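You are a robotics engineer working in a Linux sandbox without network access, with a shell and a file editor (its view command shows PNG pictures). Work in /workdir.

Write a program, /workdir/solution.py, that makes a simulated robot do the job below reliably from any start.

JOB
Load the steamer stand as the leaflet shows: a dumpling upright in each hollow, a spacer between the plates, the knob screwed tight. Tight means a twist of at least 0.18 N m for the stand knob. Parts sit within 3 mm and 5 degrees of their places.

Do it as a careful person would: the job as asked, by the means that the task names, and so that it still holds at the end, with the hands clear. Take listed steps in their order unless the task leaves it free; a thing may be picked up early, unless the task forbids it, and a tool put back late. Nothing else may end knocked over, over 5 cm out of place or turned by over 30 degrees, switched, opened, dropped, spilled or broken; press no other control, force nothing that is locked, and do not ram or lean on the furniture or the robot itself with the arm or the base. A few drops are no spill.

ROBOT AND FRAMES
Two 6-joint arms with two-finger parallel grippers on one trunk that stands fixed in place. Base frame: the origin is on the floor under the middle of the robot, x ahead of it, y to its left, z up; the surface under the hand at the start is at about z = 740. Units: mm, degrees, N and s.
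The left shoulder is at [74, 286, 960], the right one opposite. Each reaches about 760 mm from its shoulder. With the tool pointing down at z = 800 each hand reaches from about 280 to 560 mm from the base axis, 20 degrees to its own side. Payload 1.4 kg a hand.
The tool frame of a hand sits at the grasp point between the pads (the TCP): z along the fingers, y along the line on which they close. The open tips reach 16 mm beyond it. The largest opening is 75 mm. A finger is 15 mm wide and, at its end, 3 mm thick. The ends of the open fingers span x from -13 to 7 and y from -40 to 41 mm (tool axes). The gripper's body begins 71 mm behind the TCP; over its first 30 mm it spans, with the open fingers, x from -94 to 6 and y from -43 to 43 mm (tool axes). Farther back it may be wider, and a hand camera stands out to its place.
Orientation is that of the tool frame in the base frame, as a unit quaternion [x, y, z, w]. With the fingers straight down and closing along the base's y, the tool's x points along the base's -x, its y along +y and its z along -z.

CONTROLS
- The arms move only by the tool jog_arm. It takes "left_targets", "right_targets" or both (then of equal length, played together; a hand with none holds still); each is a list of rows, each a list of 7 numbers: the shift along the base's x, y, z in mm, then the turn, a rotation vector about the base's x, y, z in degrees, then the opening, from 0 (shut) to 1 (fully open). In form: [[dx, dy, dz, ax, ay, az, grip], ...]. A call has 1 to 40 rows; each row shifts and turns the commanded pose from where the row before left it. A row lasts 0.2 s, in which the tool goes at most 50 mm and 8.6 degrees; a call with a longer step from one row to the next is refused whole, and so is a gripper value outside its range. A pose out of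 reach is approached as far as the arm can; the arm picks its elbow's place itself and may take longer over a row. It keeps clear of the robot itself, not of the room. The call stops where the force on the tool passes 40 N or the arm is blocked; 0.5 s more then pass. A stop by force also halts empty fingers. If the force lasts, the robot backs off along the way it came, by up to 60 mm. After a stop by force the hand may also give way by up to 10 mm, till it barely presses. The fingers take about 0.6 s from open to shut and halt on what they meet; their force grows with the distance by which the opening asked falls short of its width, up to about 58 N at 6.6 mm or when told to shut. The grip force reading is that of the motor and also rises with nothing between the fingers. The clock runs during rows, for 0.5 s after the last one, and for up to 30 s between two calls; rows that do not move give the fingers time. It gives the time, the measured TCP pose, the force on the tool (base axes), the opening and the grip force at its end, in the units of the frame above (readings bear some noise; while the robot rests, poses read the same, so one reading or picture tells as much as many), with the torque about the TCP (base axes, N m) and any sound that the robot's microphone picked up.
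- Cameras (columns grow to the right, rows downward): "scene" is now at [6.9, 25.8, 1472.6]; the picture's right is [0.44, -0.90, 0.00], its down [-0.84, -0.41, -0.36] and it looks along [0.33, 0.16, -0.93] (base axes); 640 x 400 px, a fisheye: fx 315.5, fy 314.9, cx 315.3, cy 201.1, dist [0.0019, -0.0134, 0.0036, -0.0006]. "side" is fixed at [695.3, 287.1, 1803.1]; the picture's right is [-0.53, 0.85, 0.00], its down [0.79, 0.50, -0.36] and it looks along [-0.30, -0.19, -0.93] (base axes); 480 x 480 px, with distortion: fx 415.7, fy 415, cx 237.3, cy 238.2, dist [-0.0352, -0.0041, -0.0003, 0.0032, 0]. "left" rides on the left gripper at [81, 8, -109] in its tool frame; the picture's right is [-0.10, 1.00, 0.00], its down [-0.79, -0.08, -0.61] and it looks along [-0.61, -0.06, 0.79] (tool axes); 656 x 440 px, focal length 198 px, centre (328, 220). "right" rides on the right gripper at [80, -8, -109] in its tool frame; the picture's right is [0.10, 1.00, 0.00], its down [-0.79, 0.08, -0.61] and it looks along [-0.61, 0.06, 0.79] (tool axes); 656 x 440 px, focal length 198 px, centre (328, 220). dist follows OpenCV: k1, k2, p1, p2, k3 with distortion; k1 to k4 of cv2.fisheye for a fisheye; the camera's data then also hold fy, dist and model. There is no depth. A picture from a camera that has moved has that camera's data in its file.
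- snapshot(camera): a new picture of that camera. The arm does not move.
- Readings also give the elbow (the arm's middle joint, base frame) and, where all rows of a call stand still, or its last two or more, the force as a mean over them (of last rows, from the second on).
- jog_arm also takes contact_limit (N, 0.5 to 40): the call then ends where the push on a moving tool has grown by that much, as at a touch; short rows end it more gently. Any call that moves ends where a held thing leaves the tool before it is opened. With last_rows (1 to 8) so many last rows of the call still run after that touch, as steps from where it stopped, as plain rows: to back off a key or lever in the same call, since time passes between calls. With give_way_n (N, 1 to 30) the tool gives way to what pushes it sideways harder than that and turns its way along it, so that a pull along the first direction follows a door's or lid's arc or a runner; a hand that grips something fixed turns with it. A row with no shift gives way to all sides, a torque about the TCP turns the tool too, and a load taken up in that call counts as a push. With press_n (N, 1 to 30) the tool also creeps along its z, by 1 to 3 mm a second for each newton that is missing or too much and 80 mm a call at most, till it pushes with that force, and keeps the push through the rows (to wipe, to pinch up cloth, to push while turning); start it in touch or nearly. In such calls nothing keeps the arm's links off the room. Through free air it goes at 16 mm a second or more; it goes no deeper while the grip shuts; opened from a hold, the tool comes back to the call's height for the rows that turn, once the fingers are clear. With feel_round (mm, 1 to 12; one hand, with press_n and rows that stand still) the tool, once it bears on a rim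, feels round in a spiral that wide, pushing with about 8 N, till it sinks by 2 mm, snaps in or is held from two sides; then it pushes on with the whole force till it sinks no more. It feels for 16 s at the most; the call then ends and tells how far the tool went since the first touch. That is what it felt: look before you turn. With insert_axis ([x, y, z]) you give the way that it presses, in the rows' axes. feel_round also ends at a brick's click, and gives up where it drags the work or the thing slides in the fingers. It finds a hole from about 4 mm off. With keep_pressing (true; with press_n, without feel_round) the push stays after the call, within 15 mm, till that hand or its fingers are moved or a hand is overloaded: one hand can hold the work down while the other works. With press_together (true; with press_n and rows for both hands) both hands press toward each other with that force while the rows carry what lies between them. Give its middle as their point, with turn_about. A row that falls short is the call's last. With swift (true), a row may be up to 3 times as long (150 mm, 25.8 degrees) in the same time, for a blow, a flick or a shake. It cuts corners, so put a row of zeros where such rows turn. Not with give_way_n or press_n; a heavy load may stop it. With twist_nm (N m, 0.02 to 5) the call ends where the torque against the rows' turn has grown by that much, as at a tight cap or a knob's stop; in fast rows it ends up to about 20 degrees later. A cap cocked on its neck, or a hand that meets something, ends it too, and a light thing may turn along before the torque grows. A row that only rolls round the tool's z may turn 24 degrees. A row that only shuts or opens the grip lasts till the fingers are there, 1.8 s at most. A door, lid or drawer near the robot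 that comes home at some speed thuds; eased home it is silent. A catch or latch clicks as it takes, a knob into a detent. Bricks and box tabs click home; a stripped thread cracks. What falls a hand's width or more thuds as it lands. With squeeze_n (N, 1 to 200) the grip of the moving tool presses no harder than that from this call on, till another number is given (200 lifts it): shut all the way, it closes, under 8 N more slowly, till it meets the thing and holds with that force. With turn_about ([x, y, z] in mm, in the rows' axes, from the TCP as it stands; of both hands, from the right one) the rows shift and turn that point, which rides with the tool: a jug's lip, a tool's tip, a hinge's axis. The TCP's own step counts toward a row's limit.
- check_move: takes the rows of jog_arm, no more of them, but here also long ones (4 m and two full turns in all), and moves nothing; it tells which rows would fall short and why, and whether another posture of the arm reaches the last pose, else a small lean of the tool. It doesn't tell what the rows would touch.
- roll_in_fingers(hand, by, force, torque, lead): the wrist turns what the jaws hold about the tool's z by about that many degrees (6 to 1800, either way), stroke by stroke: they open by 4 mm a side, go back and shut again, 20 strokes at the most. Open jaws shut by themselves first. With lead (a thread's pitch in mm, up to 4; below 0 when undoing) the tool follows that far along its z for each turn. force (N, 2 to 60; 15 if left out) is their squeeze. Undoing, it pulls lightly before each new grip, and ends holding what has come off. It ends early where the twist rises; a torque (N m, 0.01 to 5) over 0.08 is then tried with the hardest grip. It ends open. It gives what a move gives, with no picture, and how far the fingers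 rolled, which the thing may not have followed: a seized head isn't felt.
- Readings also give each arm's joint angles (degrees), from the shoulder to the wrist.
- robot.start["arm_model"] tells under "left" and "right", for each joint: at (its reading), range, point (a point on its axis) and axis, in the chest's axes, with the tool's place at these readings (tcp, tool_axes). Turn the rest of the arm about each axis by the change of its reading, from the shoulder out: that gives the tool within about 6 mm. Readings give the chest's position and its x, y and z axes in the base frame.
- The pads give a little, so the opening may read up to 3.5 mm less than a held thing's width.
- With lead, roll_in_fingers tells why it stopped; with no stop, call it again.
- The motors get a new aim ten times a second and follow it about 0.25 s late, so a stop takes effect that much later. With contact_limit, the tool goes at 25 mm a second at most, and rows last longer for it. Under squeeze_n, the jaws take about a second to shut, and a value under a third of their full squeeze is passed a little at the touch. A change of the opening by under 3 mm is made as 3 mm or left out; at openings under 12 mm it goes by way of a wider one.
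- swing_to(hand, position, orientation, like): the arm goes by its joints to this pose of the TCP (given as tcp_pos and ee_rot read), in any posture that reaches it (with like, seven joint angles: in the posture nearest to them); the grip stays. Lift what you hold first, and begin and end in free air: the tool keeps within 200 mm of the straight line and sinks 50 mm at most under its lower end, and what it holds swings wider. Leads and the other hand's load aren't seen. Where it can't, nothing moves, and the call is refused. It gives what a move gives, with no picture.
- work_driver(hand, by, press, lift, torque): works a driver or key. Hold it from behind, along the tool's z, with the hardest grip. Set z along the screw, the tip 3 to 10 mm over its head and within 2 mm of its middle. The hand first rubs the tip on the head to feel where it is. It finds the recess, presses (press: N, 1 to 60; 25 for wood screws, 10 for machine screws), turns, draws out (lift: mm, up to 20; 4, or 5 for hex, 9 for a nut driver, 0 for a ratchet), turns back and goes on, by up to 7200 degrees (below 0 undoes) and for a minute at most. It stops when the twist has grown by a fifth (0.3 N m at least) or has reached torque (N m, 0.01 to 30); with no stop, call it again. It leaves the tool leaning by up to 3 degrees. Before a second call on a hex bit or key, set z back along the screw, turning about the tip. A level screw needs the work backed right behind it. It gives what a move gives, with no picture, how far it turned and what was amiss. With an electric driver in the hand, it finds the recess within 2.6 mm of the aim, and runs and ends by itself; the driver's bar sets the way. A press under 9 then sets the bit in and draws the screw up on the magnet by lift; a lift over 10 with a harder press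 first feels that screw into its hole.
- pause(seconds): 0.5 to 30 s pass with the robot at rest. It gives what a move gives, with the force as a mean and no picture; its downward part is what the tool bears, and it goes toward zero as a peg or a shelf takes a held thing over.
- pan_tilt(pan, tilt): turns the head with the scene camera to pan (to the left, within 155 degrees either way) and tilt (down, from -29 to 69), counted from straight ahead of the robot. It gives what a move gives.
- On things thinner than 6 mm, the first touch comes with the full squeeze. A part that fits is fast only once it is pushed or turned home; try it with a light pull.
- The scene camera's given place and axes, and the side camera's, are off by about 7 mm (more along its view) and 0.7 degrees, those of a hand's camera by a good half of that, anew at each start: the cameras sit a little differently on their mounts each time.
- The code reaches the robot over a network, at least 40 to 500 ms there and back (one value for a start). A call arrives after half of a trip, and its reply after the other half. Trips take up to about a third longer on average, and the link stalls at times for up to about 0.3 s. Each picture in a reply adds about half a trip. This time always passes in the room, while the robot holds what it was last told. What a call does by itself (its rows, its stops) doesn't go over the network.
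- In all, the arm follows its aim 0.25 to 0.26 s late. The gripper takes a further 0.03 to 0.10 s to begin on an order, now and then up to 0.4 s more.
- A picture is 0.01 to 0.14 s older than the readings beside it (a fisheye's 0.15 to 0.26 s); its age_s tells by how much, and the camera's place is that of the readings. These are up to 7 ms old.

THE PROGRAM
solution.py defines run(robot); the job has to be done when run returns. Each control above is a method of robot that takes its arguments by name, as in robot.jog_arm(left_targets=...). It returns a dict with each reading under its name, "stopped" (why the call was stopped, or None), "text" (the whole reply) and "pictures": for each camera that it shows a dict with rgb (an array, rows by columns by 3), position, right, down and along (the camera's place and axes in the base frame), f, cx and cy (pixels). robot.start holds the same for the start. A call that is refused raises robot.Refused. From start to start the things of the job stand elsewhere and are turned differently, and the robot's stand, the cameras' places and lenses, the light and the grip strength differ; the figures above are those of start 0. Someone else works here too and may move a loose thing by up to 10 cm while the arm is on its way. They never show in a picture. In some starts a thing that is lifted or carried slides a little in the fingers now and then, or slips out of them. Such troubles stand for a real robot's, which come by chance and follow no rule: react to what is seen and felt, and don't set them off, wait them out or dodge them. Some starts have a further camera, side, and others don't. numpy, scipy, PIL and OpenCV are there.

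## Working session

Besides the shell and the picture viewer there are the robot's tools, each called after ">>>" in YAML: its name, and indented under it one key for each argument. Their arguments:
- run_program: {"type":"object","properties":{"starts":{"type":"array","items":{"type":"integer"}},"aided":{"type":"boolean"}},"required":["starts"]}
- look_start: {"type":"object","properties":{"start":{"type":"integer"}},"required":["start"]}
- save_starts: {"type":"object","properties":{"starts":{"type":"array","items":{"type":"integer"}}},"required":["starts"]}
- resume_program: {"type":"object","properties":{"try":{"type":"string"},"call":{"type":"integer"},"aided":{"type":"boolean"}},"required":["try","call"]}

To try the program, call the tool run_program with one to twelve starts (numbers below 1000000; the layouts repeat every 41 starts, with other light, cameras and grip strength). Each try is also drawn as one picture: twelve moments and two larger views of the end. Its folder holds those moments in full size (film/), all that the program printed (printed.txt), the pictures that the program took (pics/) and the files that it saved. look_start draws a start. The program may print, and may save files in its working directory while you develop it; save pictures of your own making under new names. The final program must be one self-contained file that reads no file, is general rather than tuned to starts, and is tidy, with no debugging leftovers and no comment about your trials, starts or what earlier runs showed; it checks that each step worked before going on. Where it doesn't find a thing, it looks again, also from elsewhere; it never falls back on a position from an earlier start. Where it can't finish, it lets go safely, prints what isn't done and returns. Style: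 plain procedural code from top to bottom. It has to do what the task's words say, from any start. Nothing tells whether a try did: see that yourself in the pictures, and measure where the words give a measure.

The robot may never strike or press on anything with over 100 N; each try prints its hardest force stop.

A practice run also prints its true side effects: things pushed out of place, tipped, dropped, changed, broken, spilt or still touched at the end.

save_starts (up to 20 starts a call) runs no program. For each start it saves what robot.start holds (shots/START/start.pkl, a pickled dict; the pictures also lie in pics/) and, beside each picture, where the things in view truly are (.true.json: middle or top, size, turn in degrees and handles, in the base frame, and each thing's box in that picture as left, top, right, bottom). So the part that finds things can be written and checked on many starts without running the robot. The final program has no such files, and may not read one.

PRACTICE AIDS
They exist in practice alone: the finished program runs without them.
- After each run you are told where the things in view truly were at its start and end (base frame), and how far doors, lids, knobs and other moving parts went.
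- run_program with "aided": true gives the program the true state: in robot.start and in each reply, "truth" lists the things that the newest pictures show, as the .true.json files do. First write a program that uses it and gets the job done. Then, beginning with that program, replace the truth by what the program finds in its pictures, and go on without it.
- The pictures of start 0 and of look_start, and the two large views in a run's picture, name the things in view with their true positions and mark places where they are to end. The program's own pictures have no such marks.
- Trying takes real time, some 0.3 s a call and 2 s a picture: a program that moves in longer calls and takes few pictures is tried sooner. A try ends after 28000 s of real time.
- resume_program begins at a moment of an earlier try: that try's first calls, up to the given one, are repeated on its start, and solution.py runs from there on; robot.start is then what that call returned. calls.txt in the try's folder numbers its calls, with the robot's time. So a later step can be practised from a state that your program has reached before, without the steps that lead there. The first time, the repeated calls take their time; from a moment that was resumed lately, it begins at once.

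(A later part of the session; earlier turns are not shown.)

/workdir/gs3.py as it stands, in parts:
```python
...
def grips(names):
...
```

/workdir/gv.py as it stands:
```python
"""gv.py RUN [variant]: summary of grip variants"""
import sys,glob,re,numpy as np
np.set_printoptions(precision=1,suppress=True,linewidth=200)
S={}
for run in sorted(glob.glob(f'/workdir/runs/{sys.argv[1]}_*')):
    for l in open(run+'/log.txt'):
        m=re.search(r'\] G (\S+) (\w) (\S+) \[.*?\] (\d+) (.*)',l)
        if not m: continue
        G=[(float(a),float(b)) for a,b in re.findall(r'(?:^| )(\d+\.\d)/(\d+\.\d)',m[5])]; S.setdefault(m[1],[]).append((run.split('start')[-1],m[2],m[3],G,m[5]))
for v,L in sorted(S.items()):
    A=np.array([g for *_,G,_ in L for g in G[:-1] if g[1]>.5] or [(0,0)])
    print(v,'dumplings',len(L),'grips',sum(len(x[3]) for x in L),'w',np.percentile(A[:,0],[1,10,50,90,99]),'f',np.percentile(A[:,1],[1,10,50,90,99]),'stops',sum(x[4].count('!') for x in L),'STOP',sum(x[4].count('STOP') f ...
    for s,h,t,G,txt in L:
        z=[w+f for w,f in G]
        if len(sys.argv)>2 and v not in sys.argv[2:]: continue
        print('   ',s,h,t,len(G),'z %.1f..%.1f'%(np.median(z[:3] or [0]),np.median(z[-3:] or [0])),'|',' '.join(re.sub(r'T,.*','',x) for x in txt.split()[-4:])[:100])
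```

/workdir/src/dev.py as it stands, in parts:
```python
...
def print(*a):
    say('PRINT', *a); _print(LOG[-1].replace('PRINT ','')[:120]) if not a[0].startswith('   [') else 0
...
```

```bash
cd /workdir && cat src/p7_job.py
```

```text
# ---------------------------------------------------------------- planning a transfer

def ways_to_put(kind, base, rise):
    """Every arm and hold that can lower such a part onto base, with the cost of each heading."""
    ways, solids = [], [thing for thing in obstacles() if thing not in astray()]
    for arm in W.arms.values():
        for rank, tilt in enumerate(tilt for tilt in HOLDS[kind].tilts if tilt <= 45):
            load = ideal_load(kind, tilt)
            costs = heading_costs(arm, load, base, rise, HOLDS[kind].slack / 2, solids) + HOLDS[kind].reluctance * rank
            if np.isfinite(costs.min()):
                ways.append(Record(arm=arm, load=load, costs=costs))
    return ways


def ways_to_screw():
    """Every arm and hold that gives the knob long strokes; it is put on where a stroke begins."""
    ways = []
    for arm in W.arms.values():
        for rank, tilt in enumerate(HOLDS["knob"].tilts[:3]):
            load = ideal_load("knob", tilt)
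            first, last = stroke_range(arm, load)
            if first - last > 80:
                costs = np.where(abs(wrap(HEADINGS - first + 10)) <= 5, 1200 / (first - last) + 0.2 * rank, np.inf)
                ways.append(Record(arm=arm, load=load, costs=costs))
    return ways


def best_transfer(thing, ways, yaw=None):
    """The cheapest way that can also pick the thing up, with the heading for that; or None."""
    best = None
    for way in sorted(ways, key=lambda way: way.costs.min()):
        if best and way.costs.min() + 3.8 > best.cost:
            break
        spin = 0 if yaw is None else wrap(yaw - yaw_of(thing), 90)
        picks = heading_costs(way.arm, way.load, thing.place, HOVER, HOLDS[thing.kind].slack, obstacles(thing), HEADINGS - spin)
        total = picks[:, None] + way.costs + abs(wrap(HEADINGS[:, None] - HEADINGS)) / 400
        if yaw is not None:  # a plate has to end at that yaw, and sits fast in the jaws only by two of its hub's eight flats
            total += 3 * ramp(abs(wrap(HEADINGS[:, None] - yaw - 22.5, 45)), 4, 10)
            total[(HEADINGS[:, None] - HEADINGS) % 90 != 0] = np.inf
        if np.isfinite(total.min()) and (best is None or total.min() < best.cost):
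            best = Record(**vars(way), cost=total.min(), thing=thing, pick=HEADINGS[np.argmin(total.min(1))] - spin)
    return best


def best_heading(arm, base, rise, yaw=None):
    """The handiest heading for lowering the part that is held onto base."""
    headings = HEADINGS
    if yaw is not None:
        headings = yaw - yaw_of(in_room(arm.load, pose_for(arm.load, base, 0.0))) + np.arange(0, 360, 90)
    now = bearing(tool_pose(arm)[1][:, 1]) - 90
    costs = heading_costs(arm, arm.load, base, rise, HOLDS[arm.load.kind].slack / 2, obstacles(), headings)
    if not np.isfinite(costs.min()):
        raise Trouble(f"the {arm.load.kind} cannot be put in its place as it is held")
    return headings[np.argmin(costs + abs(wrap(headings - now)) / 400)]


def nearest_arm(place):
    return min(W.arms.values(), key=lambda arm: length((place - arm.foot)[:2]))


def reach_to(thing):
    return length((waist_of(thing) - nearest_arm(thing.place).foot)[:2])


def reach_costs(arm, load, bases):
    """How awkward it is for the joints alone to take a part from each of these places."""
    headings = bearing(bases - arm.foot)[:, None] + np.arange(-90, 91, 30)
    places, axes = pose_for(load, bases[:, None], headings)
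    spare = np.minimum(*(spare_angle(arm, motor_angles(arm, places + up * UP, axes)) for up in (0, HOVER))).max(1)
    return np.where(spare > 3, 60 / np.clip(spare, 3, 25), np.inf)


def free_places(thing):
    """Where a part could be put, and what speaks against each place; dumplings belong on the leaf."""
    step = 2 if thing.kind == "stand" else 4
    places = PLAN[::step, ::step].reshape(-1, 3)
    on_leaf = plan_value(W.room_on_leaf, places) * (thing.kind == "dumpling")
    room = np.maximum(plan_value(W.room_on_table, places), on_leaf) - RADIUS[thing.kind]
    for other in obstacles(thing):
        radii = sum(RADIUS["plate" if kind == "stand" else kind] for kind in (thing.kind, other.kind))
        room = np.minimum(room, length((places - other.place)[:, :2]) - radii)
    costs = 2.5 * ramp(room, 40, 12) + 12 * (on_leaf <= 0) * (thing.kind == "dumpling")
    return (places + 4 * UP * (on_leaf > 0)[:, None])[room > 10], costs[room > 10]


def bases_at(places, load):
    """Where a load's base is as it touches down at these places."""
    return places if load.tilt is None else places - UP * (CLOUDS[load.kind] @ (attitude(0, load.tilt) @ load.axes)[2]).min()


def best_put(arm, load, thing, places, costs, then=None):
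    """The cheapest of the most promising places, as cost, base and heading. A hold that has to work there next is given as load and turn."""
    best, bases, costs = (np.inf, None, None), bases_at(places, load), costs.copy()
    for _ in range(24):
        n = np.argmin(costs)
        if not costs[n] + 3.8 < best[0]:
            break
        puts = sum(heading_costs(arm, hold, bases[n], HOVER, HOLDS[thing.kind].slack, obstacles(thing), HEADINGS + turned)
                   for hold, turned in [(load, 0)] + ([then] if then else []))
        best = min(best, (costs[n] + puts.min(), bases[n], HEADINGS[np.argmin(puts)]), key=lambda option: option[0])
        costs[length(places - places[n]) < (20 if np.isfinite(puts.min()) else 35)] = np.inf
    return best


def ways_to_pick(thing):
    """Every arm and hold that can take an upright part, with the best heading and its cost."""
    ways = []
    for arm, (rank, tilt) in product(W.arms.values(), enumerate(HOLDS[thing.kind].tilts)):
        load, headings = ideal_load(thing.kind, tilt), bearing(thing.place - arm.foot) + HEADINGS / (4 if tilt > 50 else 1)
        costs = heading_costs(arm, load, thing.place, HOVER, HOLDS[thing.kind].slack, obstacles(thing), headings)
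        if np.isfinite(costs.min()):
            reluctance = 0.3 * HOLDS[thing.kind].reluctance * rank + stretch_of(thing.kind, tilt)
            ways.append((arm, load, headings[np.argmin(costs)], costs.min() + reluctance))
    return ways


def shift_thing(thing, places, wishes):
    """Move a loose part to one of these places; wishes gives the cost of each. Says whether there was a way."""
    options = [(wishes + reach_costs(arm, load, places) + cost, arm, load, pick) for arm, load, pick, cost in ways_to_pick(thing)]
    best = None
    for costs, arm, load, pick in sorted(options, key=lambda option: option[0].min()):
        if best is None or costs.min() + 3.8 < best[0]:
            cost, place, put = best_put(arm, load, thing, places, costs)
            if np.isfinite(cost) and (best is None or cost < best[0]):
                best = cost, arm, load, pick, place, put
    if best is None:
        return False
    _, arm, load, pick, place, put = best
    note("SHIFT", thing.kind, thing.place, "->", place, arm.name, "tilt %.0f" % tilt_of(load), pick, put, "cost %.1f" % best[0])
    if hover_over(arm, thing, load, pick):
        take(arm, thing, load, pick)
        put_down(arm, place, put)
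    return True


def set_aside(arm):
    """Put what the hand holds down on a free place nearby."""
    places, cramped = free_places(arm.load.thing)
    costs = cramped + reach_costs(arm, arm.load, bases_at(places, arm.load)) + length(places - tool_pose(arm)[0]) / 150
    cost, base, heading = best_put(arm, arm.load, arm.load.thing, places, costs)
    if not np.isfinite(cost):
        raise Trouble(f"there is no place to put the {arm.load.kind} down")
    arm.load.thing.sure = False
    put_down(arm, base, heading)


def ways_to_pitch(thing):
    """For each arm and each tilt that it may end with, the best hold on a fallen part; the cheapest first.

    Jaws that come askew turn a hard part till it lies square between them; a spacer also end to end.
    """
    askew = wrap(HEADINGS, 90 if thing.kind == "spacer" else 180) * (20 < lean_of(thing) < 160)
    picks, ways = bearing(thing.axes[:, 2]) + HEADINGS, {}
    tilts = PITCHES + {"dumpling": (), "spacer": (54, 57), "knob": (54, 57)}[thing.kind]
    for arm, first, depth in product(W.arms.values(), tilts, (7, 3.5)):
        centred = fallen_load(thing, 0, first, depth)
        centred.place = waist_of(centred)
        costs = heading_costs(arm, centred, waist_of(thing), HOVER, HOLDS[thing.kind].slack, obstacles(thing), picks)
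        for n in np.flatnonzero(np.isfinite(costs) & (abs(askew) <= 30)):
            spin = askew[n] * (thing.kind != "dumpling")
            load = fallen_load(thing, picks[n] - spin, first, depth)
            for last in PITCHES if first in PITCHES else (50,):
                left = lean_of(in_room(load, (0, attitude(0, last))))
                left = min(left, 180 - left) if thing.kind == "spacer" else left
                cost = costs[n] + abs(askew[n]) / 15 + 7 / depth + max(left, 10) / 6 + 8 * (left > SMALL[thing.kind]) + abs(last - first) / 60
                if (arm.name, last) not in ways or cost < ways[arm.name, last].cost:
                    ways[arm.name, last] = Record(arm=arm, load=load, pick=picks[n], spin=spin, last=last, left=left, cost=cost)
    return sorted(ways.values(), key=lambda way: way.cost)


def set_upright(thing):
    """Pitch a fallen part up till it can right itself, or lay it down so that the hand can do that next. Says whether there was a way."""
    places, cramped = free_places(thing)
    for way in ways_to_pitch(thing):
        pitched = Record(**{**vars(way.load), "tilt": way.last})
        laid = in_room(pitched, (0, attitude(0, way.last)))
        further = bearing(laid.axes[:, 2]) + 180
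        then = (fallen_load(laid, further, max(PITCHES)), further) if way.left > SMALL[thing.kind] else None
        costs = cramped / 2 + reach_costs(way.arm, pitched, bases_at(places, pitched)) + length(places - thing.place) / 150
        cost, base, heading = best_put(way.arm, pitched, thing, places, costs, then)
        if np.isfinite(cost):
            note("UPRIGHT", thing.kind, thing.place, "%d %d" % (lean_of(thing), bearing(thing.axes[:, 2])), "->", base, way.arm.name, "pick %d" % way.pick, way.spin, way.load.tilt, way.last, "left %d" % way.left, heading, "cost %.1f %.1f" % (way.cost, cost))
            if hover_over(way.arm, thing, way.load, way.pick):
                squared = moved(thing, np.r_[np.zeros(5), way.spin], waist_of(thing))
                thing.place, thing.axes = squared.place, squared.axes
                take(way.arm, thing, way.load, way.pick)
                way.arm.load.tilt = way.last
                put_down(way.arm, bases_at(at_height(base, support_height(thing.kind, base)), way.arm.load), heading)
            return True
    return False


def bring_nearer(thing, ways):
    """Stand a part where one of these ways can pick it up. Says whether there was a way."""
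    places, cramped = free_places(thing)
    wishes = np.min([np.minimum(reach_costs(way.arm, way.load, places), length(places - way.arm.foot) / 10) + way.costs.min() for way in ways], 0)
    away = length(places - thing.place)
    return shift_thing(thing, places, wishes + cramped + away / 300 + 99 * (away < 30))


def clear_round(thing):
    """Move a loose neighbour away that keeps the hands from a part. Says whether there is one that can be moved."""
    def graspable_without(others):
        things, W.things = W.things, [each for each in W.things if each not in others]
        found = ways_to_pitch(thing) if fallen(thing) else ways_to_pick(thing)
        W.things = things
        return bool(found)

    near = [other for other in obstacles(thing) if not other.done and length(other.place - thing.place) < 160 + RADIUS[other.kind]]
    if near and graspable_without(near):
        for other in sorted(near, key=lambda other: (not graspable_without([other]), length(other.place - thing.place))):
            places, cramped = free_places(other)
            wishes = cramped + 20 * ramp(length(places - thing.place) - RADIUS[other.kind], 200, 80) + length(places - other.place) / 150
            if set_upright(other) if fallen(other) else shift_thing(other, places, wishes):
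                return True
    return False


def fetch(kind, ways, yaw=None):
    """Pick up the handiest part of a kind, after bringing one within reach if need be. Returns the arm."""
    for arm in W.arms.values():
        if arm.load and arm.load.kind == kind and arm.load.tilt is None:
            if any(way.arm is arm and abs(tilt_of(way.load) - tilt_of(arm.load)) < 8 for way in ways):
                make_room_for(arm)
                return arm
        if arm.load:
            set_aside(arm)
    if not ways:
        raise Trouble(f"neither arm can put the {kind} in its place")
    for _ in range(10):
        if any(set_upright(thing) for thing in loose(kind) if fallen(thing)):
            continue
        things = sorted((thing for thing in loose(kind) if not fallen(thing)), key=lambda thing: length(thing.place - W.stand.place))
        plans = [plan for plan in (best_transfer(thing, ways, yaw) for thing in things[:4]) if plan]
        plan = min(plans, key=lambda plan: plan.cost + things.index(plan.thing) / 2, default=None)
        awkward = plan is None or plan.cost > min(way.costs.min() for way in ways) + 16
        if awkward and any(bring_nearer(thing, ways) for thing in things):
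            continue
        if plan is None and any(clear_round(thing) for thing in loose(kind)):
            continue
        if plan is None:
            raise Trouble(f"neither arm can take the {kind}" if loose(kind) else f"no {kind} has been found")
        note("FETCH", kind, plan.thing.place, plan.arm.name, "tilt %.0f" % tilt_of(plan.load), "pick %.0f" % plan.pick, "cost %.1f" % plan.cost)
        if hover_over(plan.arm, plan.thing, plan.load, plan.pick):
            take(plan.arm, plan.thing, plan.load, plan.pick)
            return plan.arm
    raise Trouble(f"no {kind} could be brought within reach")


# ---------------------------------------------------------------- the steps of the job

def stand_cost(places):
    near, far = np.sort([length((places - arm.foot)[..., :2]) for arm in W.arms.values()], 0)
    return np.maximum(near - 365, 0) / 5 + np.maximum(310 - near, 0) / 5 + np.maximum(far - 400, 0) / 40


def place_stand():
    """Move the stand to where the arms can work from above its rod."""
    if "stand" in missing():
        raise Trouble("the stand has not been found")
    empty_hands()
    places, cramped = free_places(W.stand)
    wishes = stand_cost(places) + cramped + length(places - W.stand.place) / 100
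    W.stand_moves += 1
    if stand_cost(W.stand.place) < wishes.min() + 1 + W.stand_moves:
        W.stand.done = True
    elif not (shift_thing(W.stand, places, wishes) or clear_round(W.stand)):
        raise Trouble("neither arm can move the stand")


def gather():
    """Bring a part nearer that takes a stretched arm, while the stack is not yet in that arm's way."""
    empty_hands()
    for thing in sorted(obstacles(), key=reach_to):
        way = Record(arm=nearest_arm(W.stand.place), load=ideal_load(thing.kind, 0), costs=np.zeros(1))
        if reach_to(thing) > 640 and not fallen(thing) and (bring_nearer(thing, [way]) or clear_round(thing)):
            return
    W.gathered = True


def add_plate():
    yaw = yaw_of(stack("plate")[0]) if stack("plate") else bearing(W.stand.place - nearest_arm(W.stand.place).foot)
    rise = (rod_top() - seat())[2] + 22
    arm = fetch("plate", ways_to_put("plate", seat(), rise), yaw)
    thread_on(arm, best_heading(arm, seat(), rise, yaw), yaw)


def twist_of_top_plate():
    return wrap(yaw_of(stack("plate")[0]) - yaw_of(stack("plate")[-1]), 90)


def turn_plate():
    """Turn the top plate on the rod till its hollows lie over those of the first."""
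    plate, options = stack("plate")[-1], []
    rise, slack = rod_top()[2] - plate.place[2] + 22, HOLDS["plate"].slack
    solids = [thing for thing in obstacles(plate) if thing.kind != "spacer" or not thing.done]
    for arm, tilt in product(W.arms.values(), HOLDS["plate"].tilts[:6]):
        load = ideal_load("plate", tilt)
        costs = heading_costs(arm, load, plate.place, rise, slack, solids) + reach_costs(arm, load, plate.place[None])
        options.append((costs.min() + abs(tilt) / 20, arm, load, HEADINGS[np.argmin(costs)]))
    cost, arm, load, heading = min(options, key=lambda option: option[0])
    if not np.isfinite(cost):
        raise Trouble("neither arm can turn the top plate")
    note("TURN", twist_of_top_plate(), arm.name, tilt_of(load), heading, cost)
    make_room_for(arm)
    jaws(arm, HOLDS["plate"].width + slack)
    travel(arm, *pose_for(load, plate.place + rise * UP, heading))
    spot_stand(look(arm))
    twist = twist_of_top_plate()
    glide(arm, *pose_for(load, plate.place + 14 * UP, heading))
    come_down(arm, *pose_for(load, plate.place, heading), (2.5, 2.2), load.place)
    jaws(arm, 0, HOLDS["plate"].squeeze)
    glide(arm, *pose_for(load, plate.place + UP, heading + twist), 0.2, False)
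    spin_about_rod(top_layer(), twist)
    jaws(arm, HOLDS["plate"].width + slack / 2)
    leave_rod(arm)


def add_spacer():
    rise = (rod_top() - seat())[2] + 22
    arm = fetch("spacer", ways_to_put("spacer", seat(), rise))
    thread_on(arm, best_heading(arm, seat(), rise))


def add_dumpling():
    number = empty_hollows()[0]
    arm = fetch("dumpling", ways_to_put("dumpling", hollows()[number], HOVER))
    nest(arm, number, best_heading(arm, hollows()[number], HOVER))


def add_knob():
    arm = fetch("knob", ways_to_screw())
    onto_rod(arm, stroke_range(arm, arm.load)[0])
    knob = arm.load.thing
    knob.place, knob.done, W.turned = seat() + THREAD_LENGTH * UP, True, 0.0
    screw_tight(arm, ideal_load("knob", tilt_of(arm.load)))


def tighten_knob():
    """Take up the screwing again with the knob already on the rod."""
    way = min(ways_to_screw(), key=lambda way: way.costs.min(), default=None)
    if way is None:
        raise Trouble("neither arm can turn the knob")
    make_room_for(way.arm)
    jaws(way.arm, HOLDS["knob"].width + HOLDS["knob"].slack)
    place, axes = pose_for(way.load, stack("knob")[0].place, stroke_range(way.arm, way.load)[0])
    travel(way.arm, place + 30 * UP, axes)
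    screw_tight(way.arm, way.load)


def next_kind():
    """The kind of part that the leaflet asks for next; None once all are on."""
    plates, spacers = len(stack("plate")), len(stack("spacer"))
    if not stack("stand"):
        return "stand"
    if plates and empty_hollows():
        return "dumpling"
    if plates < COUNT["plate"]:
        return "plate" if plates == spacers else "spacer"
    return None if stack("knob") else "knob"


def next_step():
    """What is to be done next; None when all is done."""
    if stack("plate") and not stack("knob") and abs(twist_of_top_plate()) > 3.5:
        return turn_plate
    if stack("stand") and not W.gathered:
        return gather
    steps = {"stand": place_stand, "plate": add_plate, "dumpling": add_dumpling, "spacer": add_spacer, "knob": add_knob}
    return steps[next_kind()] if next_kind() else None if W.tight else tighten_knob


# ---------------------------------------------------------------- searching and recovering

def missing():
    return [kind for kind in COUNT if sum(thing.kind == kind for thing in W.things) < COUNT[kind]]


def review(thing):
    """Look closely at a small part that has been dropped, moved or perhaps hit."""
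    view = next(views_of(waist_of(thing)), None)
    if view is None:
        W.mirages.append(lose(thing))
        raise Trouble(f"neither hand gets near the {thing.kind}")
    if thing.done:
        spot_stand(view)
    spot_or_lose(view, thing)
    thing.done = thing.done and sits_right(thing, 4.0)


def welcome(found):
    """Take in a part that a search has turned up, unless it cannot be there or a closer look shows that it is not."""
    level = support_height(found.kind, found.place)
    others = [other for other in obstacles() if other.place[2] + HEIGHT[other.kind] > level and not lies_on(other, found.kind, found.place)]
    apart = all(length((waist_of(found) - waist_of(other))[:2]) > 0.8 * (RADIUS[found.kind] + RADIUS[other.kind]) for other in others)
    mirages = sum(other.kind == found.kind and length(other.place - found.place) < 12 for other in W.mirages)
    leaflet = found.kind not in FALLEN and plan_value(W.to_leaflet, found.place) < 3
    if found.kind in missing() and apart and mirages < 3 and not leaflet and plan_value(W.on_table, found.place):
        found.sure = not W.surveyed
        W.things.append(found)
        W.stand = found if found.kind == "stand" else W.stand
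        note("found", found.kind, found.place, lean_of(found), vs_truth(found))
        if found.kind in SMALL and not found.sure:
            lost_at = W.lost_at
            with suppress(Trouble):
                review(found)
            W.lost_at = lost_at


def search_plate(view, plate):
    """Take in the small parts that lie on a plate."""
    for kind in set(missing()) & set(SMALL):
        if plate.done:
            spot_stand(view)
        else:
            spot(view, plate)
        others = in_the_way(view, kind, plate.place)
        if kind == "dumpling":
            candidates = [scan_for_dumpling(view, plate, [other for other in others if other.kind == kind])]
        else:
            candidates = [identify(view, kind, found.place, others) for found in find_shapes(view, kind, plate.place, 70, others, plate.place[2] + 7)[:2]]
        for found in candidates:
            if found and lies_on(plate, kind, found.place):
                welcome(found)


def search_view(view):
    """Take in the missing parts that a picture shows."""
    def close_to(place):
        offset = place - view.place
        return view.camera in HANDS and length(offset) < 330 and unit(offset) @ view.axes[:, 2] > 0.65

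    if next_kind() in {"plate", "spacer", "knob"} & set(missing()) and not W.stand_lost and close_to(seat()):
        if length((W.lost_at - seat())[:2]) < 30:  # it may have slipped from the fingers and down the rod
            found = on_the_rod(view, next_kind(), seat() + THREAD_LENGTH * UP * (next_kind() == "knob"))
            W.things += [found] if found else []
    for plate in stack("plate")[-1:] * (not W.stand_lost) + loose("plate"):
        if close_to(plate.place):
            search_plate(view, plate)
    for kind in missing():
        for found in find_shapes(view, kind, (450, 100), 600, obstacles() + held_things(view) if W.surveyed else ()):
            welcome(found)
    if W.stand_lost:
        top = (stack("plate") or [W.stand])[-1]
        others = [thing for thing in obstacles() if not thing.done] + held_things(view)
        for found in find_shapes(view, top.kind, top.place, 130, others, top.place[2])[:1]:
            shift = found.place - top.place
            for thing in stack():
                thing.place = thing.place + shift
            W.stand_lost, W.stand.done = False, top is not W.stand
            note("found the stand", shift, view.camera)


def search_views():
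    """Pictures for a search: with the hands as they are, with the head, of each plate, then from all round."""
    for arm in W.arms.values():
        if not parked(arm):
            yield look(arm)
    plates = sorted(stack("plate")[-1:] + loose("plate"), key=lambda plate: length((plate.place - W.lost_at)[:2]))
    if stack("stand") and not W.stand_lost and length((W.lost_at - seat())[:2]) < 110:
        yield from islice(views_of(seat()), 2)
    make_room_for(None)
    yield head_view(10, 55)
    for plate in plates if set(missing()) & set(SMALL) else ():
        yield from islice(views_of(plate.place + DECK * UP), 3)
    for pan in (-15, 35):
        make_room_for(None)
        yield head_view(pan, 62)
    stations = [(arm, *survey_pose(arm, *station)) for arm in W.arms.values() for station in SURVEY]
    for arm, place, axes in sorted(stations, key=lambda station: (length(station[0].foot - W.lost_at), length(station[1] - W.lost_at))):
        make_room_for(arm)
        with suppress(NoWay):
            travel(arm, place + 25 * UP, axes)
            yield look(arm)


def search():
    views = search_views()
    while (missing() or W.stand_lost) and (view := next(views, None)):
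        search_view(view)
    if W.stand_lost:
        raise Trouble("the search has not found the stand")
    for thing in obstacles():
        if thing.kind in SMALL and not thing.sure:
            review(thing)


def clear_hands():
    """After a step has failed: let go of what is in its place or has left the fingers, and lift the hands clear."""
    for arm in W.arms.values():
        if arm.load and arm.load.thing.done:
            let_go(arm, arm.load.thing.place)
        elif arm.load and not still_holds(arm):
            arm.load.thing.place = in_room(arm.load, tool_pose(arm)).place
            lose(arm.load.thing)
            arm.load, arm.bears = None, 0.0
            for thing in obstacles():
                exposed = not thing.done or (thing.kind == "dumpling" and thing.place[2] > stack("plate")[-1].place[2])
                thing.sure = thing.sure and not (exposed and length((thing.place - W.lost_at)[:2]) < 50)
        elif arm.load and arm.slips > 1:
            jaws(arm, 0, HOLDS[arm.load.kind].squeeze)
        if arm.shut and not arm.load:
            jaws(arm, min(max(arm.width + 14, 36), JAW_SPAN))
        if not parked(arm):
            lift_clear(arm, 0)


def empty_hands():
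    for arm in W.arms.values():
        if arm.load:
            set_aside(arm)


def work():
    """Take the steps in their order; after one that fails, find out how things lie and go on from there."""
    failures = in_a_row = in_vain = 0
    while in_a_row or next_step():
        checkpoint()
        try:
            if in_a_row:
                clear_hands()
                search()
                in_vain = in_vain + 1 if next_kind() in missing() and not loose(next_kind()) else 0
                if in_a_row % 2 == 0:
                    empty_hands()
            if next_step():
                next_step()()
            in_a_row = 0
        except Trouble as trouble:
            failures, in_a_row = failures + 1, in_a_row + 1
            if in_a_row > 8 or in_vain > 2 or failures > 50:
                raise
            print(f"Trying again: {trouble}.")


def wake(robot):
    vars(W).clear()
    vars(W).update(robot=robot, random=np.random.default_rng(0), arms={name: new_arm(name, robot.start) for name in HANDS},
                   lean=np.zeros(3), fit=np.zeros(79), sightings={name: [] for name in HANDS},
                   map_places=np.zeros((0, 2)), map_looks=np.zeros((0, 128), np.float32), things=[], mirages=[], surveyed=False,
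                   stand=None, stand_moves=0, stand_lost=False, lost_at=np.array([450, 100, TABLE]), gathered=False, turned=0.0, tight=False)


def survey():
    """Map the table and find the parts."""
    view = head_view()
    map_fixtures(view)
    search_view(view)
    W.surveyed = True
    search()


def run(robot):
    wake(robot)
    try:
        calibrate()
        survey()
        work()
        print("The steamer stand is loaded and its knob is tight.")
    except Trouble as trouble:
        left = [f"{COUNT[kind] - len(stack(kind))} x {kind}" for kind in list(COUNT)[1:] if len(stack(kind)) < COUNT[kind]]
        print(f"Giving up: {trouble}. Not done: {', '.join(left + ['tightening the knob'])}.")
    if W.surveyed:
        for wind_down in (clear_hands, empty_hands, lambda: make_room_for(None)):
            with suppress(Trouble):
                wind_down()
```

```bash
cd /workdir && f=$(ls -d runs/041_* | head -1) && ls runs | grep 041 && awk '/^def raw/,0' $f/solution.py | head -120; cat src/dev.py; python3 gv.py 041 NONE 2>&1 | tail -20
```

```text
041_start19
041_start22
041_start55
041_start58
041_start60
041_start63
def raw(arm,openings,sq=None):
    o={} if sq in (None,arm.squeeze) else {'squeeze_n':sq}; arm.squeeze=sq or arm.squeeze; arm.opening=openings[-1]
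    r=W.robot.jog_arm(**{arm.name+'_targets':[[0]*6+[w/75] for w in openings]},**o); read_arm(arm,r)
    if r['stopped']: arm.aim=arm.q.copy()
    return '!' if r['stopped'] else ''
def shut(arm,v):
    if v[0]=='A': jaws(arm,0,float(v[1:])); return ''
    w=float(v[1:]); s=''
    if v[0]=='P': s+=raw(arm,[w+6.1,w+3.05],200)
    s+=raw(arm,[w],200)
    return s
VARIANTS=['A3','P33.3','Q33.3','A4','P32.3','Q34.3']
def body(robot):
    wake(robot); calibrate(); survey(); rng=np.random.default_rng(int(abs(W.stand.place[0])*100)); k=rng.integers(6)
    a=W.arms['left']
    for call in (lambda:robot.check_move(left_targets=[[0]*6+[1]]),lambda:robot.pan_tilt(pan=10,tilt=55),lambda:robot.pan_tilt(pan=10,tilt=55)):
        r=call(); say('POLL',r.get('time'),r.get('left_width'))
    for n,d in enumerate(sorted(loose('dumpling'),key=lambda d:length(d.place-W.arms['right'].foot))):
        v=VARIANTS[(n+k)%6]; best=(np.inf,)
        for arm in sorted(W.arms.values(),key=lambda a:length(a.foot-d.place)):
            for tilt in ([0,12,24,35,45] if n<8 else [24,35,12]):
                load=ideal_load('dumpling',tilt); c=heading_costs(arm,load,d.place,HOVER,12,obstacles(d))
                if c.min()<12 and not np.isfinite(best[0]): best=c.min(),arm,load,HEADINGS[np.argmin(c)],tilt
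        if not np.isfinite(best[0]): continue
        _,arm,load,h,tilt=best; out=[]; Z=[]
        try:
            hover_over(arm,d,load,h); p,a=pose_for(load,d.place,h); come_down(arm,p,a,(2.5,2.2),load.place)
            for i in range(32):
                raw(arm,[50],200 if v[0]!='A' else None) if i==0 else 0
                t=W.robot.time; s=shut(arm,v); w,f=arm.width,arm.pinch; Z.append(w+f); out.append('%.1f/%.1f%s'%(w,f,s))
                if i%8==5 and f>.5:
                    now=tool_pose(arm)[0]
                    for up,pace in ((30,.6),(.5,.3)):
                        try: glide(arm,now+up*UP,a,pace)
                        except Trouble: out[-1]+='>STOP'
                        out[-1]+='>%.1f/%.1f'%(arm.width,arm.pinch)
                        if up>1 and i==5: look(arm); out[-1]+=vs_truth(new_thing('dumpling',d.place+tool_pose(arm)[0]-now)).replace(' ',',')
                raw(arm,[50]); arm.shut=False
                if w<27 or (i>0 and max(Z[-2:])<max(Z)-2.5) or (i>0 and f<.3 and Z[-2]<w+.3): break
                if i%8==7 and i<31: lift_clear(arm); spot(look(arm),d); p,a=pose_for(load,d.place,h); come_down(arm,p,a,(2.5,2.2),load.place)
                elif i%2: glide(arm,p+(-1)**(i//2)*rng.uniform(0,2.0)*a[:,1]+rng.uniform(-1,1.5)*UP,a,.3)
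            lift_clear(arm); spot(look(arm),d)
        except Trouble as e:
            out.append('TROUBLE %s'%(str(e)[-40:]))
            with suppress(Trouble): clear_hands()
        say('G',v,arm.name[0],tilt,d.place[:2].round(0),len(Z),' '.join(out))
_print0=_print
def _print(s):
    if 'real' in s or 'Trace' in s or 'Error' in s: _print0(s)

def run(robot): dev_run(robot, body)


# ---- development only
import pickle as _pk, time as _tm, traceback as _tb
np.set_printoptions(precision=2, suppress=True, linewidth=170)
CALLS = []; VIEWS = []
class Proxy:
    def __init__(s, robot):
        s.r = robot; s.start = robot.start; s.Refused = robot.Refused; s.truth = []; s.n = 0; s.base = 0; s.shots = 0; s.time = 0; s.last = robot.start
        CALLS.append(('start', {}, robot.start))
    def __getattr__(s, name):
        def call(**kw):
            s.n += 1
            try: r = getattr(s.r, name)(**kw)
            except s.Refused as e:
                CALLS.append((name, {**kw, 'why': str(e)}, 'refused')); print('   [%d] refused %s' % (s.n, e)); raise
            s.time = r.get('time', s.time); s.last = r
            if name == 'snapshot': s.truth = r.get('truth') or []
            for p in (r.get('pictures') or {}).values(): p['shot'] = s.shots; s.shots += 1
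            rr = dict(r)
            if rr.get('pictures'):
                rr['pictures'] = {c: {**p, 'rgb': None} for c, p in rr['pictures'].items()}
            CALLS.append((name, kw, rr))
            extra = [l for l in r['text'].split('\n') if not l.startswith(('left_', 'right_', 'chest', 'head', 'time', 'taken', 'left joints', 'right joints'))]
            if extra: print('   [%d] %s' % (s.n, ' / '.join(extra)[:400]))
            return r
        return call
def tag(view, name):
    VIEWS.append(dict(tag=name, call=W.robot.n, camera=view.camera, place=view.place, axes=view.axes, focal=view.focal, centre=view.centre,
        lens={k: v for k, v in view.lens.items() if k != 'rgb'}, shot=view.lens['shot'],
        tool=view_tool_pose(W.arms[view.camera], view) if view.camera in HANDS else None, width=getattr(view, 'width', None)))
    return view
LOG = []; _print = print
def say(*a):
    LOG.append(' '.join(['[%d %.0fs]' % (W.robot.n + W.robot.base, W.robot.time)] + [str(x) for x in a]))
def print(*a):
    say('PRINT', *a); _print(LOG[-1].replace('PRINT ','')[:120]) if not a[0].startswith('   [') else 0
NAMES = {'stand': 'steamer stand', 'plate': 'steamer plate', 'spacer': 'brass spacer', 'knob': 'stand knob', 'dumpling': 'rice dumpling'}
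def vs_truth(thing):
    """true base minus believed base, true tilt and yaw"""
    T = [t for t in W.robot.truth if t['name'] == NAMES[thing.kind]]
    if not T: return 'T none'
    D = [np.array(t['centre']) - (20 if thing.kind == 'dumpling' else HEIGHT[thing.kind] / 2) * thing.axes[:, 2] - thing.place for t in T]
    n = np.argmin(length(np.array(D)))
    return 'T %s tilt %s' % (np.round(D[n], 1), T[n].get('tilt'))
def truth(name):
    return [np.array(t['centre']) for t in W.robot.start.get('truth', []) if t['name'] == name]
def dev_run(robot, body):
    t = _tm.time(); c = _tm.process_time()
    try: body(Proxy(robot))
    except Exception: LOG.append(_tb.format_exc()); _print(_tb.format_exc()[-500:])
    finally:
        if type(robot).__name__ != 'Replay':
            _pk.dump(CALLS, open('calls.pkl', 'wb')); _pk.dump(VIEWS, open('views.pkl', 'wb'))
            open('log.txt', 'w').write('\n'.join(LOG) + '\n')
        _print('real %.0f cpu %.0f' % (_tm.time() - t, _tm.process_time() - c))
_look = look
def look(arm):
    import inspect
    return tag(_look(arm), inspect.stack()[1].function)
note = say
def miss_of(arm, place, axes):
    p, a = tool_pose(arm); return np.r_[p - place, turn_of(a @ axes.T)]
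class _P(_pk.Pickler):
    def persistent_id(s, o): return 'R' if o is Record else None
    def reducer_override(s, o):
        if isinstance(o, Record): return (Record, (), vars(o))
        return NotImplemented
class _U(_pk.Unpickler):
    def persistent_load(s, i): return Record
def checkpoint():
    if type(W.robot.r).__name__ == 'Replay': return
    d = {k: v for k, v in vars(W).items() if k != 'robot'}; d['map_looks'] = d['map_looks'].astype(np.uint8)
    keep = {n: a.view for n, a in W.arms.items()}
    for a in W.arms.values(): a.view = a.view and Record(camera=a.name, rgb=np.zeros((440, 656, 3), np.uint8)[..., :0], lens={}, focal=a.view.focal, centre=a.view.centre)
    with open('state_%02d_%d.pkl' % (len(stack()), W.robot.n + W.robot.base), 'wb') as f: _P(f, 4).dump(d)
    for n, a in W.arms.items(): a.view = keep[n]
    say('== stack', len(stack()))
def load_state(robot, path):
    vars(W).clear(); vars(W).update(_U(open(path, 'rb')).load()); W.robot = robot; W.map_looks = W.map_looks.astype(np.float32)
    if robot is not None: robot.base = int(path.split('_')[-1][:-4])
    W.to_leaflet=W.walls[1][0]; W.gathered=getattr(W,'gathered',len(stack())>1)
    for a in W.arms.values(): a.slips=getattr(a,'slips',0)
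    if not hasattr(W,'mirages'):
        W.mirages=[]
        for t in W.things: t.sure=True; t.tilt=None
        for a in W.arms.values(): a.pinch=0; a.shut=False
    for n,a in W.arms.items():
        if not hasattr(a,'bears'):
            a.bears=0.0; W.sightings[n]=[(q,w,gravity_torques(a,q)[0],p,x) for q,w,p,x in W.sightings[n]]
_head_view = head_view
def head_view(*a): return tag(_head_view(*a), 'head')
_wake = wake
def wake(robot): _wake(robot)
_run = run
A3 dumplings 12 grips 214 w [29.3 30.6 31.2 31.9 33. ] f [2.3 2.9 3.9 4.8 6.2] stops 0 STOP 1
A4 dumplings 12 grips 294 w [28.6 29.6 31.2 31.9 32.3] f [2.6 3.2 4.  5.2 6.6] stops 0 STOP 0
P32.3 dumplings 12 grips 98 w [29.4 31.2 31.9 32.7 32.7] f [0.8 1.3 2.2 4.4 8.2] stops 62 STOP 0
P33.3 dumplings 12 grips 123 w [30.8 31.6 32.7 33.5 34.2] f [0.7 1.3 1.9 3.2 8. ] stops 53 STOP 0
Q33.3 dumplings 12 grips 180 w [31.6 31.9 32.7 33.4 33.4] f [0.7 1.2 1.9 2.9 3.9] stops 153 STOP 0
Q34.3 dumplings 12 grips 189 w [32.3 32.7 33.4 34.3 34.6] f [0.6 0.9 1.6 2.5 3.6] stops 147 STOP 1
```

```bash
cd /workdir && cat gs3.py && cat gs.py && python3 gs.py 048 2>&1 | tail -30
```

```text
"""gs3.py RUNS : soft grips as sequences of calls; prints those that lose width+force"""
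import sys,pickle,glob,numpy as np
def grips(names):
  for run in sorted(sum([glob.glob(f'/workdir/runs/{a}*') for a in names],[])):
    try: C=pickle.load(open(run+'/calls.pkl','rb'))
    except Exception: continue
    sq={'left':200,'right':200}; ask={'left':75,'right':75}; cur={}; t=0
    for n,(k,kw,r) in enumerate(C):
        if r=='refused': continue
        dt=r['time']-t if 'time' in r else 0; t=r.get('time',t)
        if k!='jog_arm': continue
        h='left' if 'left_targets' in kw else 'right'; R=np.array(kw[h+'_targets']); a=R[-1,6]*75; sq[h]=kw.get('squeeze_n',sq[h])
        if a==0 and ask[h]>35 and sq[h]<7: cur[h]=dict(run=run[-11:],n=n,sq=sq[h],s=[],P=np.array(r[h+'_tcp_pos']))
        if h in cur:
            if a>35: yield cur.pop(h)
            else: cur[h]['s'].append((a,len(R),dt,r[h+'_width'],r[h+'_finger_force'],bool(r['stopped'])))
        ask[h]=a
fmt=lambda g:'%s %d sq%g '%(g['run'],g['n'],g['sq'])+' '.join('[%.1f x%d %.1fs %.1f/%.1f%s]'%(*s[:5],'!'*s[5]) for s in g['s'][:6])
if __name__=='__main__':
    prev=None
    for g in grips(sys.argv[1:]):
        z=g['s'][-1][3]+g['s'][-1][4]
        if (z<32.3 or g['s'][-1][3]<27.5) and (prev is None or prev[0]>33 or np.linalg.norm(prev[1]-g['P'])>20): print(fmt(g))
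        prev=z,g['P']
"""gs.py RUNS : the soft grips, with the widths and forces of the calls that make them"""
import sys,pickle,glob,numpy as np
N=0;B=[]; first=[]
for run in sorted(sum([glob.glob(f'/workdir/runs/{a}*') for a in sys.argv[1:] if a[0]!='-'],[])):
    try: C=pickle.load(open(run+'/calls.pkl','rb'))
    except Exception: continue
    sq={'left':200,'right':200}; ask={'left':75,'right':75}; cur={}
    for n,(k,kw,r) in enumerate(C):
        if k!='jog_arm' or r=='refused': continue
        h='left' if 'left_targets' in kw else 'right'; R=np.array(kw[h+'_targets']); a=R[-1,6]*75; sq[h]=kw.get('squeeze_n',sq[h])
        if a==0 and ask[h]>35 and sq[h]<7: cur[h]=[n,ask[h],'sq' if 'squeeze_n' in kw else '']
        if h in cur:
            if a>35 or len(cur[h])>8:
                g=cur.pop(h); N+=1; first.append(g[3][2:4])
                if min(x[2] for x in g[3:])<28.3 or any(x[4] for x in g[3:]) or min(x[3] for x in g[4:] or [(0,0,0,9)])<.7: print(run[-11:],*g)
            else: cur[h].append((round(a,1),len(R),r[h+'_width'],r[h+'_finger_force'],'S' if r['stopped'] else ''))
        ask[h]=a
print(N); F=np.array(first); print(np.histogram(F[:,0],[20,28,29,30,30.5,31,31.5,32,32.5,33,34,36,50]))
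048_start88 229 50.0  (np.float64(0.0), 5, 31.1, 3.7, '') (np.float64(0.0), 1, 31.1, 4.0, '') (np.float64(30.7), 2, 31.1, 4.2, '') (np.float64(30.7), 8, 31.6, 0.1, 'S') (np.float64(30.7), 1, 31.6, 0.0, '')
048_start88 588 50.0  (np.float64(0.0), 5, 31.1, 3.6, '') (np.float64(0.0), 1, 31.1, 3.2, '') (np.float64(30.7), 2, 31.1, 3.4, '') (np.float64(30.7), 7, 31.1, 2.8, '') (np.float64(30.7), 21, 30.2, 0.0, 'S') (np.float64(30.7), 1, 30.2, 0.0, '')
048_start88 721 50.0  (np.float64(0.0), 5, 28.0, 3.2, '') (np.float64(0.0), 1, 28.0, 4.1, '') (np.float64(27.6), 2, 28.0, 3.4, '') (np.float64(27.6), 8, 28.0, 3.5, '') (np.float64(27.6), 14, 28.0, 3.4, '') (np.float64(27.6), 5, 28.0, 4.3, '')
048_start89 103 50.0 sq (np.float64(0.0), 5, 31.2, 3.2, '') (np.float64(0.0), 1, 31.2, 3.5, '') (np.float64(30.8), 2, 31.2, 2.9, '') (np.float64(30.8), 8, 31.2, 3.4, '') (np.float64(30.8), 28, 31.5, 0.1, 'S') (np.float64(30.8), 1, 31.5, 0.0, '')
048_start89 362 50.0  (np.float64(0.0), 5, 31.2, 4.2, '') (np.float64(0.0), 1, 31.2, 4.8, '') (np.float64(30.8), 2, 31.2, 4.1, '') (np.float64(30.8), 8, 31.2, 4.0, '') (np.float64(30.8), 17, 28.9, 8.3, 'S') (np.float64(30.8), 3, 31.5, 0.0, '')
048_start92 396 50.0 sq (np.float64(0.0), 5, 26.7, 2.0, '') (np.float64(0.0), 1, 27.1, 6.3, '') (np.float64(0.0), 1, 27.1, 6.6, '') (np.float64(26.7), 2, 27.1, 0.1, '') (np.float64(26.7), 1, 27.1, 0.8, '')
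048_start92 454 50.0  (np.float64(0.0), 5, 22.8, 3.7, '') (np.float64(0.0), 1, 22.8, 3.2, '') (np.float64(22.4), 2, 22.8, 4.0, '') (np.float64(22.4), 7, 22.8, 4.1, '') (np.float64(22.4), 22, 22.8, 4.0, '') (np.float64(22.4), 5, 22.8, 4.0, '')
153
(array([ 2,  3,  4,  7, 18, 66, 36, 15,  0,  2,  0,  0]), array([20. , 28. , 29. , 30. , 30.5, 31. , 31.5, 32. , 32.5, 33. , 34. ,
       36. , 50. ]))
```

```bash
cd /workdir && cat > gs6.py <<'E'
from gs3 import *
G=list(grips(sys.argv[1:]))
A=np.array([(g['s'][0][2],g['s'][0][3],g['s'][0][4],g['s'][0][1],g['sq']) for g in G])
print(len(A))
for rows in np.unique(A[:,3]):
  for sq in np.unique(A[:,4]):
    B=A[(A[:,3]==rows)&(A[:,4]==sq)]
    if not len(B): continue
    print('rows',rows,'sq',sq,len(B))
    for lo,hi in zip([0,2,2.2,2.4,2.6,2.8,3,3.2,3.4,3.6,4],[2,2.2,2.4,2.6,2.8,3,3.2,3.4,3.6,4,99]):
        C=B[(B[:,0]>=lo)&(B[:,0]<hi)]
        if len(C): print('  dt',lo,hi,len(C),'w',np.percentile(C[:,1],[0,5,50,95,100]).round(1),'z',np.percentile(C[:,1]+C[:,2],[0,5,50,95,100]).round(1))
E
python3 gs6.py 042 043 044 045 046 047 048 2>&1 | tail -40; python3 gs3.py 042 043 044 045 046 047 048 2>&1 | cut -c1-220 | tail -20
```

```text
390
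rows 5.0 sq 3.0 390
  dt 2.2 2.4 29 w [30.8 31.  31.6 32.1 32.2] z [34.2 34.7 35.4 35.9 36. ]
  dt 2.4 2.6 91 w [29.5 30.4 31.6 33.2 33.3] z [33.8 34.2 35.2 35.9 36.2]
  dt 2.6 2.8 171 w [29.3 30.4 31.3 32.  33.3] z [33.6 34.  35.2 35.9 36.6]
  dt 2.8 3 69 w [28.8 30.  31.2 31.9 32.2] z [33.8 34.1 35.2 35.9 36.5]
  dt 3 3.2 25 w [22.8 28.2 30.5 31.9 32.3] z [26.5 31.7 35.2 35.9 36.3]
  dt 3.2 3.4 4 w [26.3 26.4 27.6 28.9 28.9] z [28.7 28.9 32.5 35.  35.1]
  dt 3.4 3.6 1 w [29.1 29.1 29.1 29.1 29.1] z [35.8 35.8 35.8 35.8 35.8]
042_start10 162 sq3 [0.0 x5 3.1s 31.3/4.5] [0.0 x1 1.0s 31.3/4.3] [30.9 x2 1.2s 31.3/4.2] [30.9 x7 3.1s 31.6/0.1!] [30.9 x1 1.0s 31.6/0.0]
042_start63 122 sq3 [0.0 x5 3.3s 26.3/4.0] [0.0 x1 1.3s 24.3/6.6] [0.0 x1 0.8s 24.4/6.9] [24.0 x2 1.5s 23.8/1.7] [24.0 x7 2.7s 23.8/1.4] [24.0 x16 4.8s 23.8/0.9]
047_start46 252 sq3 [0.0 x5 2.6s 31.4/2.9] [0.0 x1 0.9s 31.4/3.7] [31.0 x2 1.2s 31.4/3.4] [31.0 x7 3.0s 31.4/3.3] [31.0 x16 3.8s 29.1/0.0!] [31.0 x1 1.8s 29.1/0.1]
047_start46 279 sq3 [0.0 x5 3.4s 28.6/6.5] [0.0 x1 1.0s 28.6/6.8] [28.2 x2 1.2s 28.6/6.9] [28.2 x8 2.8s 28.6/7.0] [28.2 x40 4.0s 27.4/7.8!] [28.2 x3 1.4s 27.4/7.8]
048_start88 229 sq3 [0.0 x5 2.8s 31.1/3.7] [0.0 x1 1.0s 31.1/4.0] [30.7 x2 1.2s 31.1/4.2] [30.7 x8 3.8s 31.6/0.1!] [30.7 x1 1.0s 31.6/0.0]
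048_start88 588 sq3 [0.0 x5 2.8s 31.1/3.6] [0.0 x1 1.1s 31.1/3.2] [30.7 x2 1.2s 31.1/3.4] [30.7 x7 3.2s 31.1/2.8] [30.7 x21 4.4s 30.2/0.0!] [30.7 x1 1.0s 30.2/0.0]
048_start88 721 sq3 [0.0 x5 3.1s 28.0/3.2] [0.0 x1 1.0s 28.0/4.1] [27.6 x2 1.1s 28.0/3.4] [27.6 x8 3.3s 28.0/3.5] [27.6 x14 4.9s 28.0/3.4] [27.6 x5 3.0s 28.0/4.3]
048_start89 103 sq3 [0.0 x5 2.9s 31.2/3.2] [0.0 x1 1.0s 31.2/3.5] [30.8 x2 1.4s 31.2/2.9] [30.8 x8 3.5s 31.2/3.4] [30.8 x28 4.8s 31.5/0.1!] [30.8 x1 1.0s 31.5/0.0]
048_start89 362 sq3 [0.0 x5 2.8s 31.2/4.2] [0.0 x1 1.1s 31.2/4.8] [30.8 x2 1.3s 31.2/4.1] [30.8 x8 3.5s 31.2/4.0] [30.8 x17 3.8s 28.9/8.3!] [30.8 x3 1.5s 31.5/0.0]
048_start92 396 sq3 [0.0 x5 3.3s 26.7/2.0] [0.0 x1 0.8s 27.1/6.3] [0.0 x1 0.9s 27.1/6.6] [26.7 x2 1.6s 27.1/0.1] [26.7 x1 1.2s 27.1/0.8]
```

```bash
cd /workdir && python3 gv.py 041 A3 A4 2>&1 | cut -c1-170 | head -40
```

```text
A3 dumplings 12 grips 214 w [29.3 30.6 31.2 31.9 33. ] f [2.3 2.9 3.9 4.8 6.2] stops 0 STOP 1
    19 r 0 3 z 30.4..30.4 | 30.8/4.2 30.4/0.0 25.7/2.2
    19 r 0 2 z 31.6..31.6 | 31.2/2.9 0.0/29.2
    22 r 0 32 z 35.0..34.6 | 31.5/3.5 30.0/4.9>30.0/4.7>30.0/5.4 30.8/3.8 30.8/3.8
    22 r 0 2 z 30.8..30.8 | 31.2/3.9 0.0/26.4
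    55 r 0 32 z 34.8..34.3 | 30.5/4.2 31.3/2.5>31.3/3.6>31.3/3.5 31.1/3.2 31.0/3.4
    55 r 24 20 z 35.0..34.3 | 32.2/2.3 31.9/15.7 31.0/3.2 30.8/3.5
    58 r 0 15 z 35.7..35.5 | 31.2/5.2 31.5/4.5 31.5/4.0>30.8/17.7>STOP>29.6/0.0 25.5/2.9
    58 r 24 11 z 34.9..31.2 | 31.2/3.6 30.8/3.9 29.6/0.5 25.1/6.1
    60 l 0 2 z 25.2..25.2 | 30.8/3.8 0.0/15.8
    60 l 24 32 z 36.0..35.6 | 31.2/4.2 31.5/4.2>31.5/4.4>31.5/4.1 31.5/4.1 32.1/3.0
    63 r 0 32 z 35.4..34.9 | 31.0/3.9 31.8/3.1>31.7/3.3>31.8/3.5 31.7/2.9 31.6/3.6
    63 l 24 31 z 35.4..33.2 | 31.3/2.9 28.7/4.7 31.4/1.6>31.4/2.3>31.4/2.1 29.3/3.9
A4 dumplings 12 grips 294 w [28.6 29.6 31.2 31.9 32.3] f [2.6 3.2 4.  5.2 6.6] stops 0 STOP 0
    19 r 0 4 z 33.7..30.6 | 30.8/3.3 30.4/3.3 30.4/0.2 25.4/4.7
    19 l 24 32 z 35.7..36.2 | 30.8/5.0 31.6/4.6>31.6/4.7>31.6/4.5 32.4/3.5 31.6/5.0
    22 r 0 32 z 35.1..34.3 | 30.8/3.7 31.5/2.8>31.5/3.2>31.5/3.7 30.8/4.3 30.8/3.3
    22 l 24 7 z 34.8..30.0 | 29.3/5.8 29.6/5.2 30.0/0.0 25.1/4.5
    55 r 0 32 z 35.1..35.1 | 31.1/4.0 31.1/3.6>31.1/4.1>31.1/3.9 31.1/4.0 31.1/4.1
    55 r 0 32 z 35.1..35.2 | 31.0/4.4 31.1/4.1>31.1/4.2>31.1/3.6 31.1/4.3 31.0/3.9
    58 r 0 25 z 34.2..31.2 | 29.6/5.4>29.6/5.1>29.6/5.1 30.4/3.2 30.4/0.8 25.5/4.6
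    58 r 0 32 z 34.8..34.7 | 30.8/4.5 31.5/2.8>31.5/3.1>31.5/3.0 31.2/3.5 31.2/3.8
    60 r 0 32 z 35.2..34.5 | 30.4/3.5 28.8/5.7>28.8/5.7>28.8/5.8 30.1/4.2 28.8/5.9
    60 r 24 32 z 35.4..35.3 | 31.9/3.1 31.2/4.8>31.2/4.3>31.2/4.5 31.2/4.1 29.9/5.3
    63 r 0 32 z 35.9..35.7 | 32.0/3.3 31.4/3.7>31.4/4.1>31.4/3.8 31.6/4.5 31.7/4.0
    63 r 0 2 z 29.9..29.9 | 30.7/4.4 24.1/0.6
P32.3 dumplings 12 grips 98 w [29.4 31.2 31.9 32.7 32.7] f [0.8 1.3 2.2 4.4 8.2] stops 62 STOP 0
P33.3 dumplings 12 grips 123 w [30.8 31.6 32.7 33.5 34.2] f [0.7 1.3 1.9 3.2 8. ] stops 53 STOP 0
Q33.3 dumplings 12 grips 180 w [31.6 31.9 32.7 33.4 33.4] f [0.7 1.2 1.9 2.9 3.9] stops 153 STOP 0
Q34.3 dumplings 12 grips 189 w [32.3 32.7 33.4 34.3 34.6] f [0.6 0.9 1.6 2.5 3.6] stops 147 STOP 1
```

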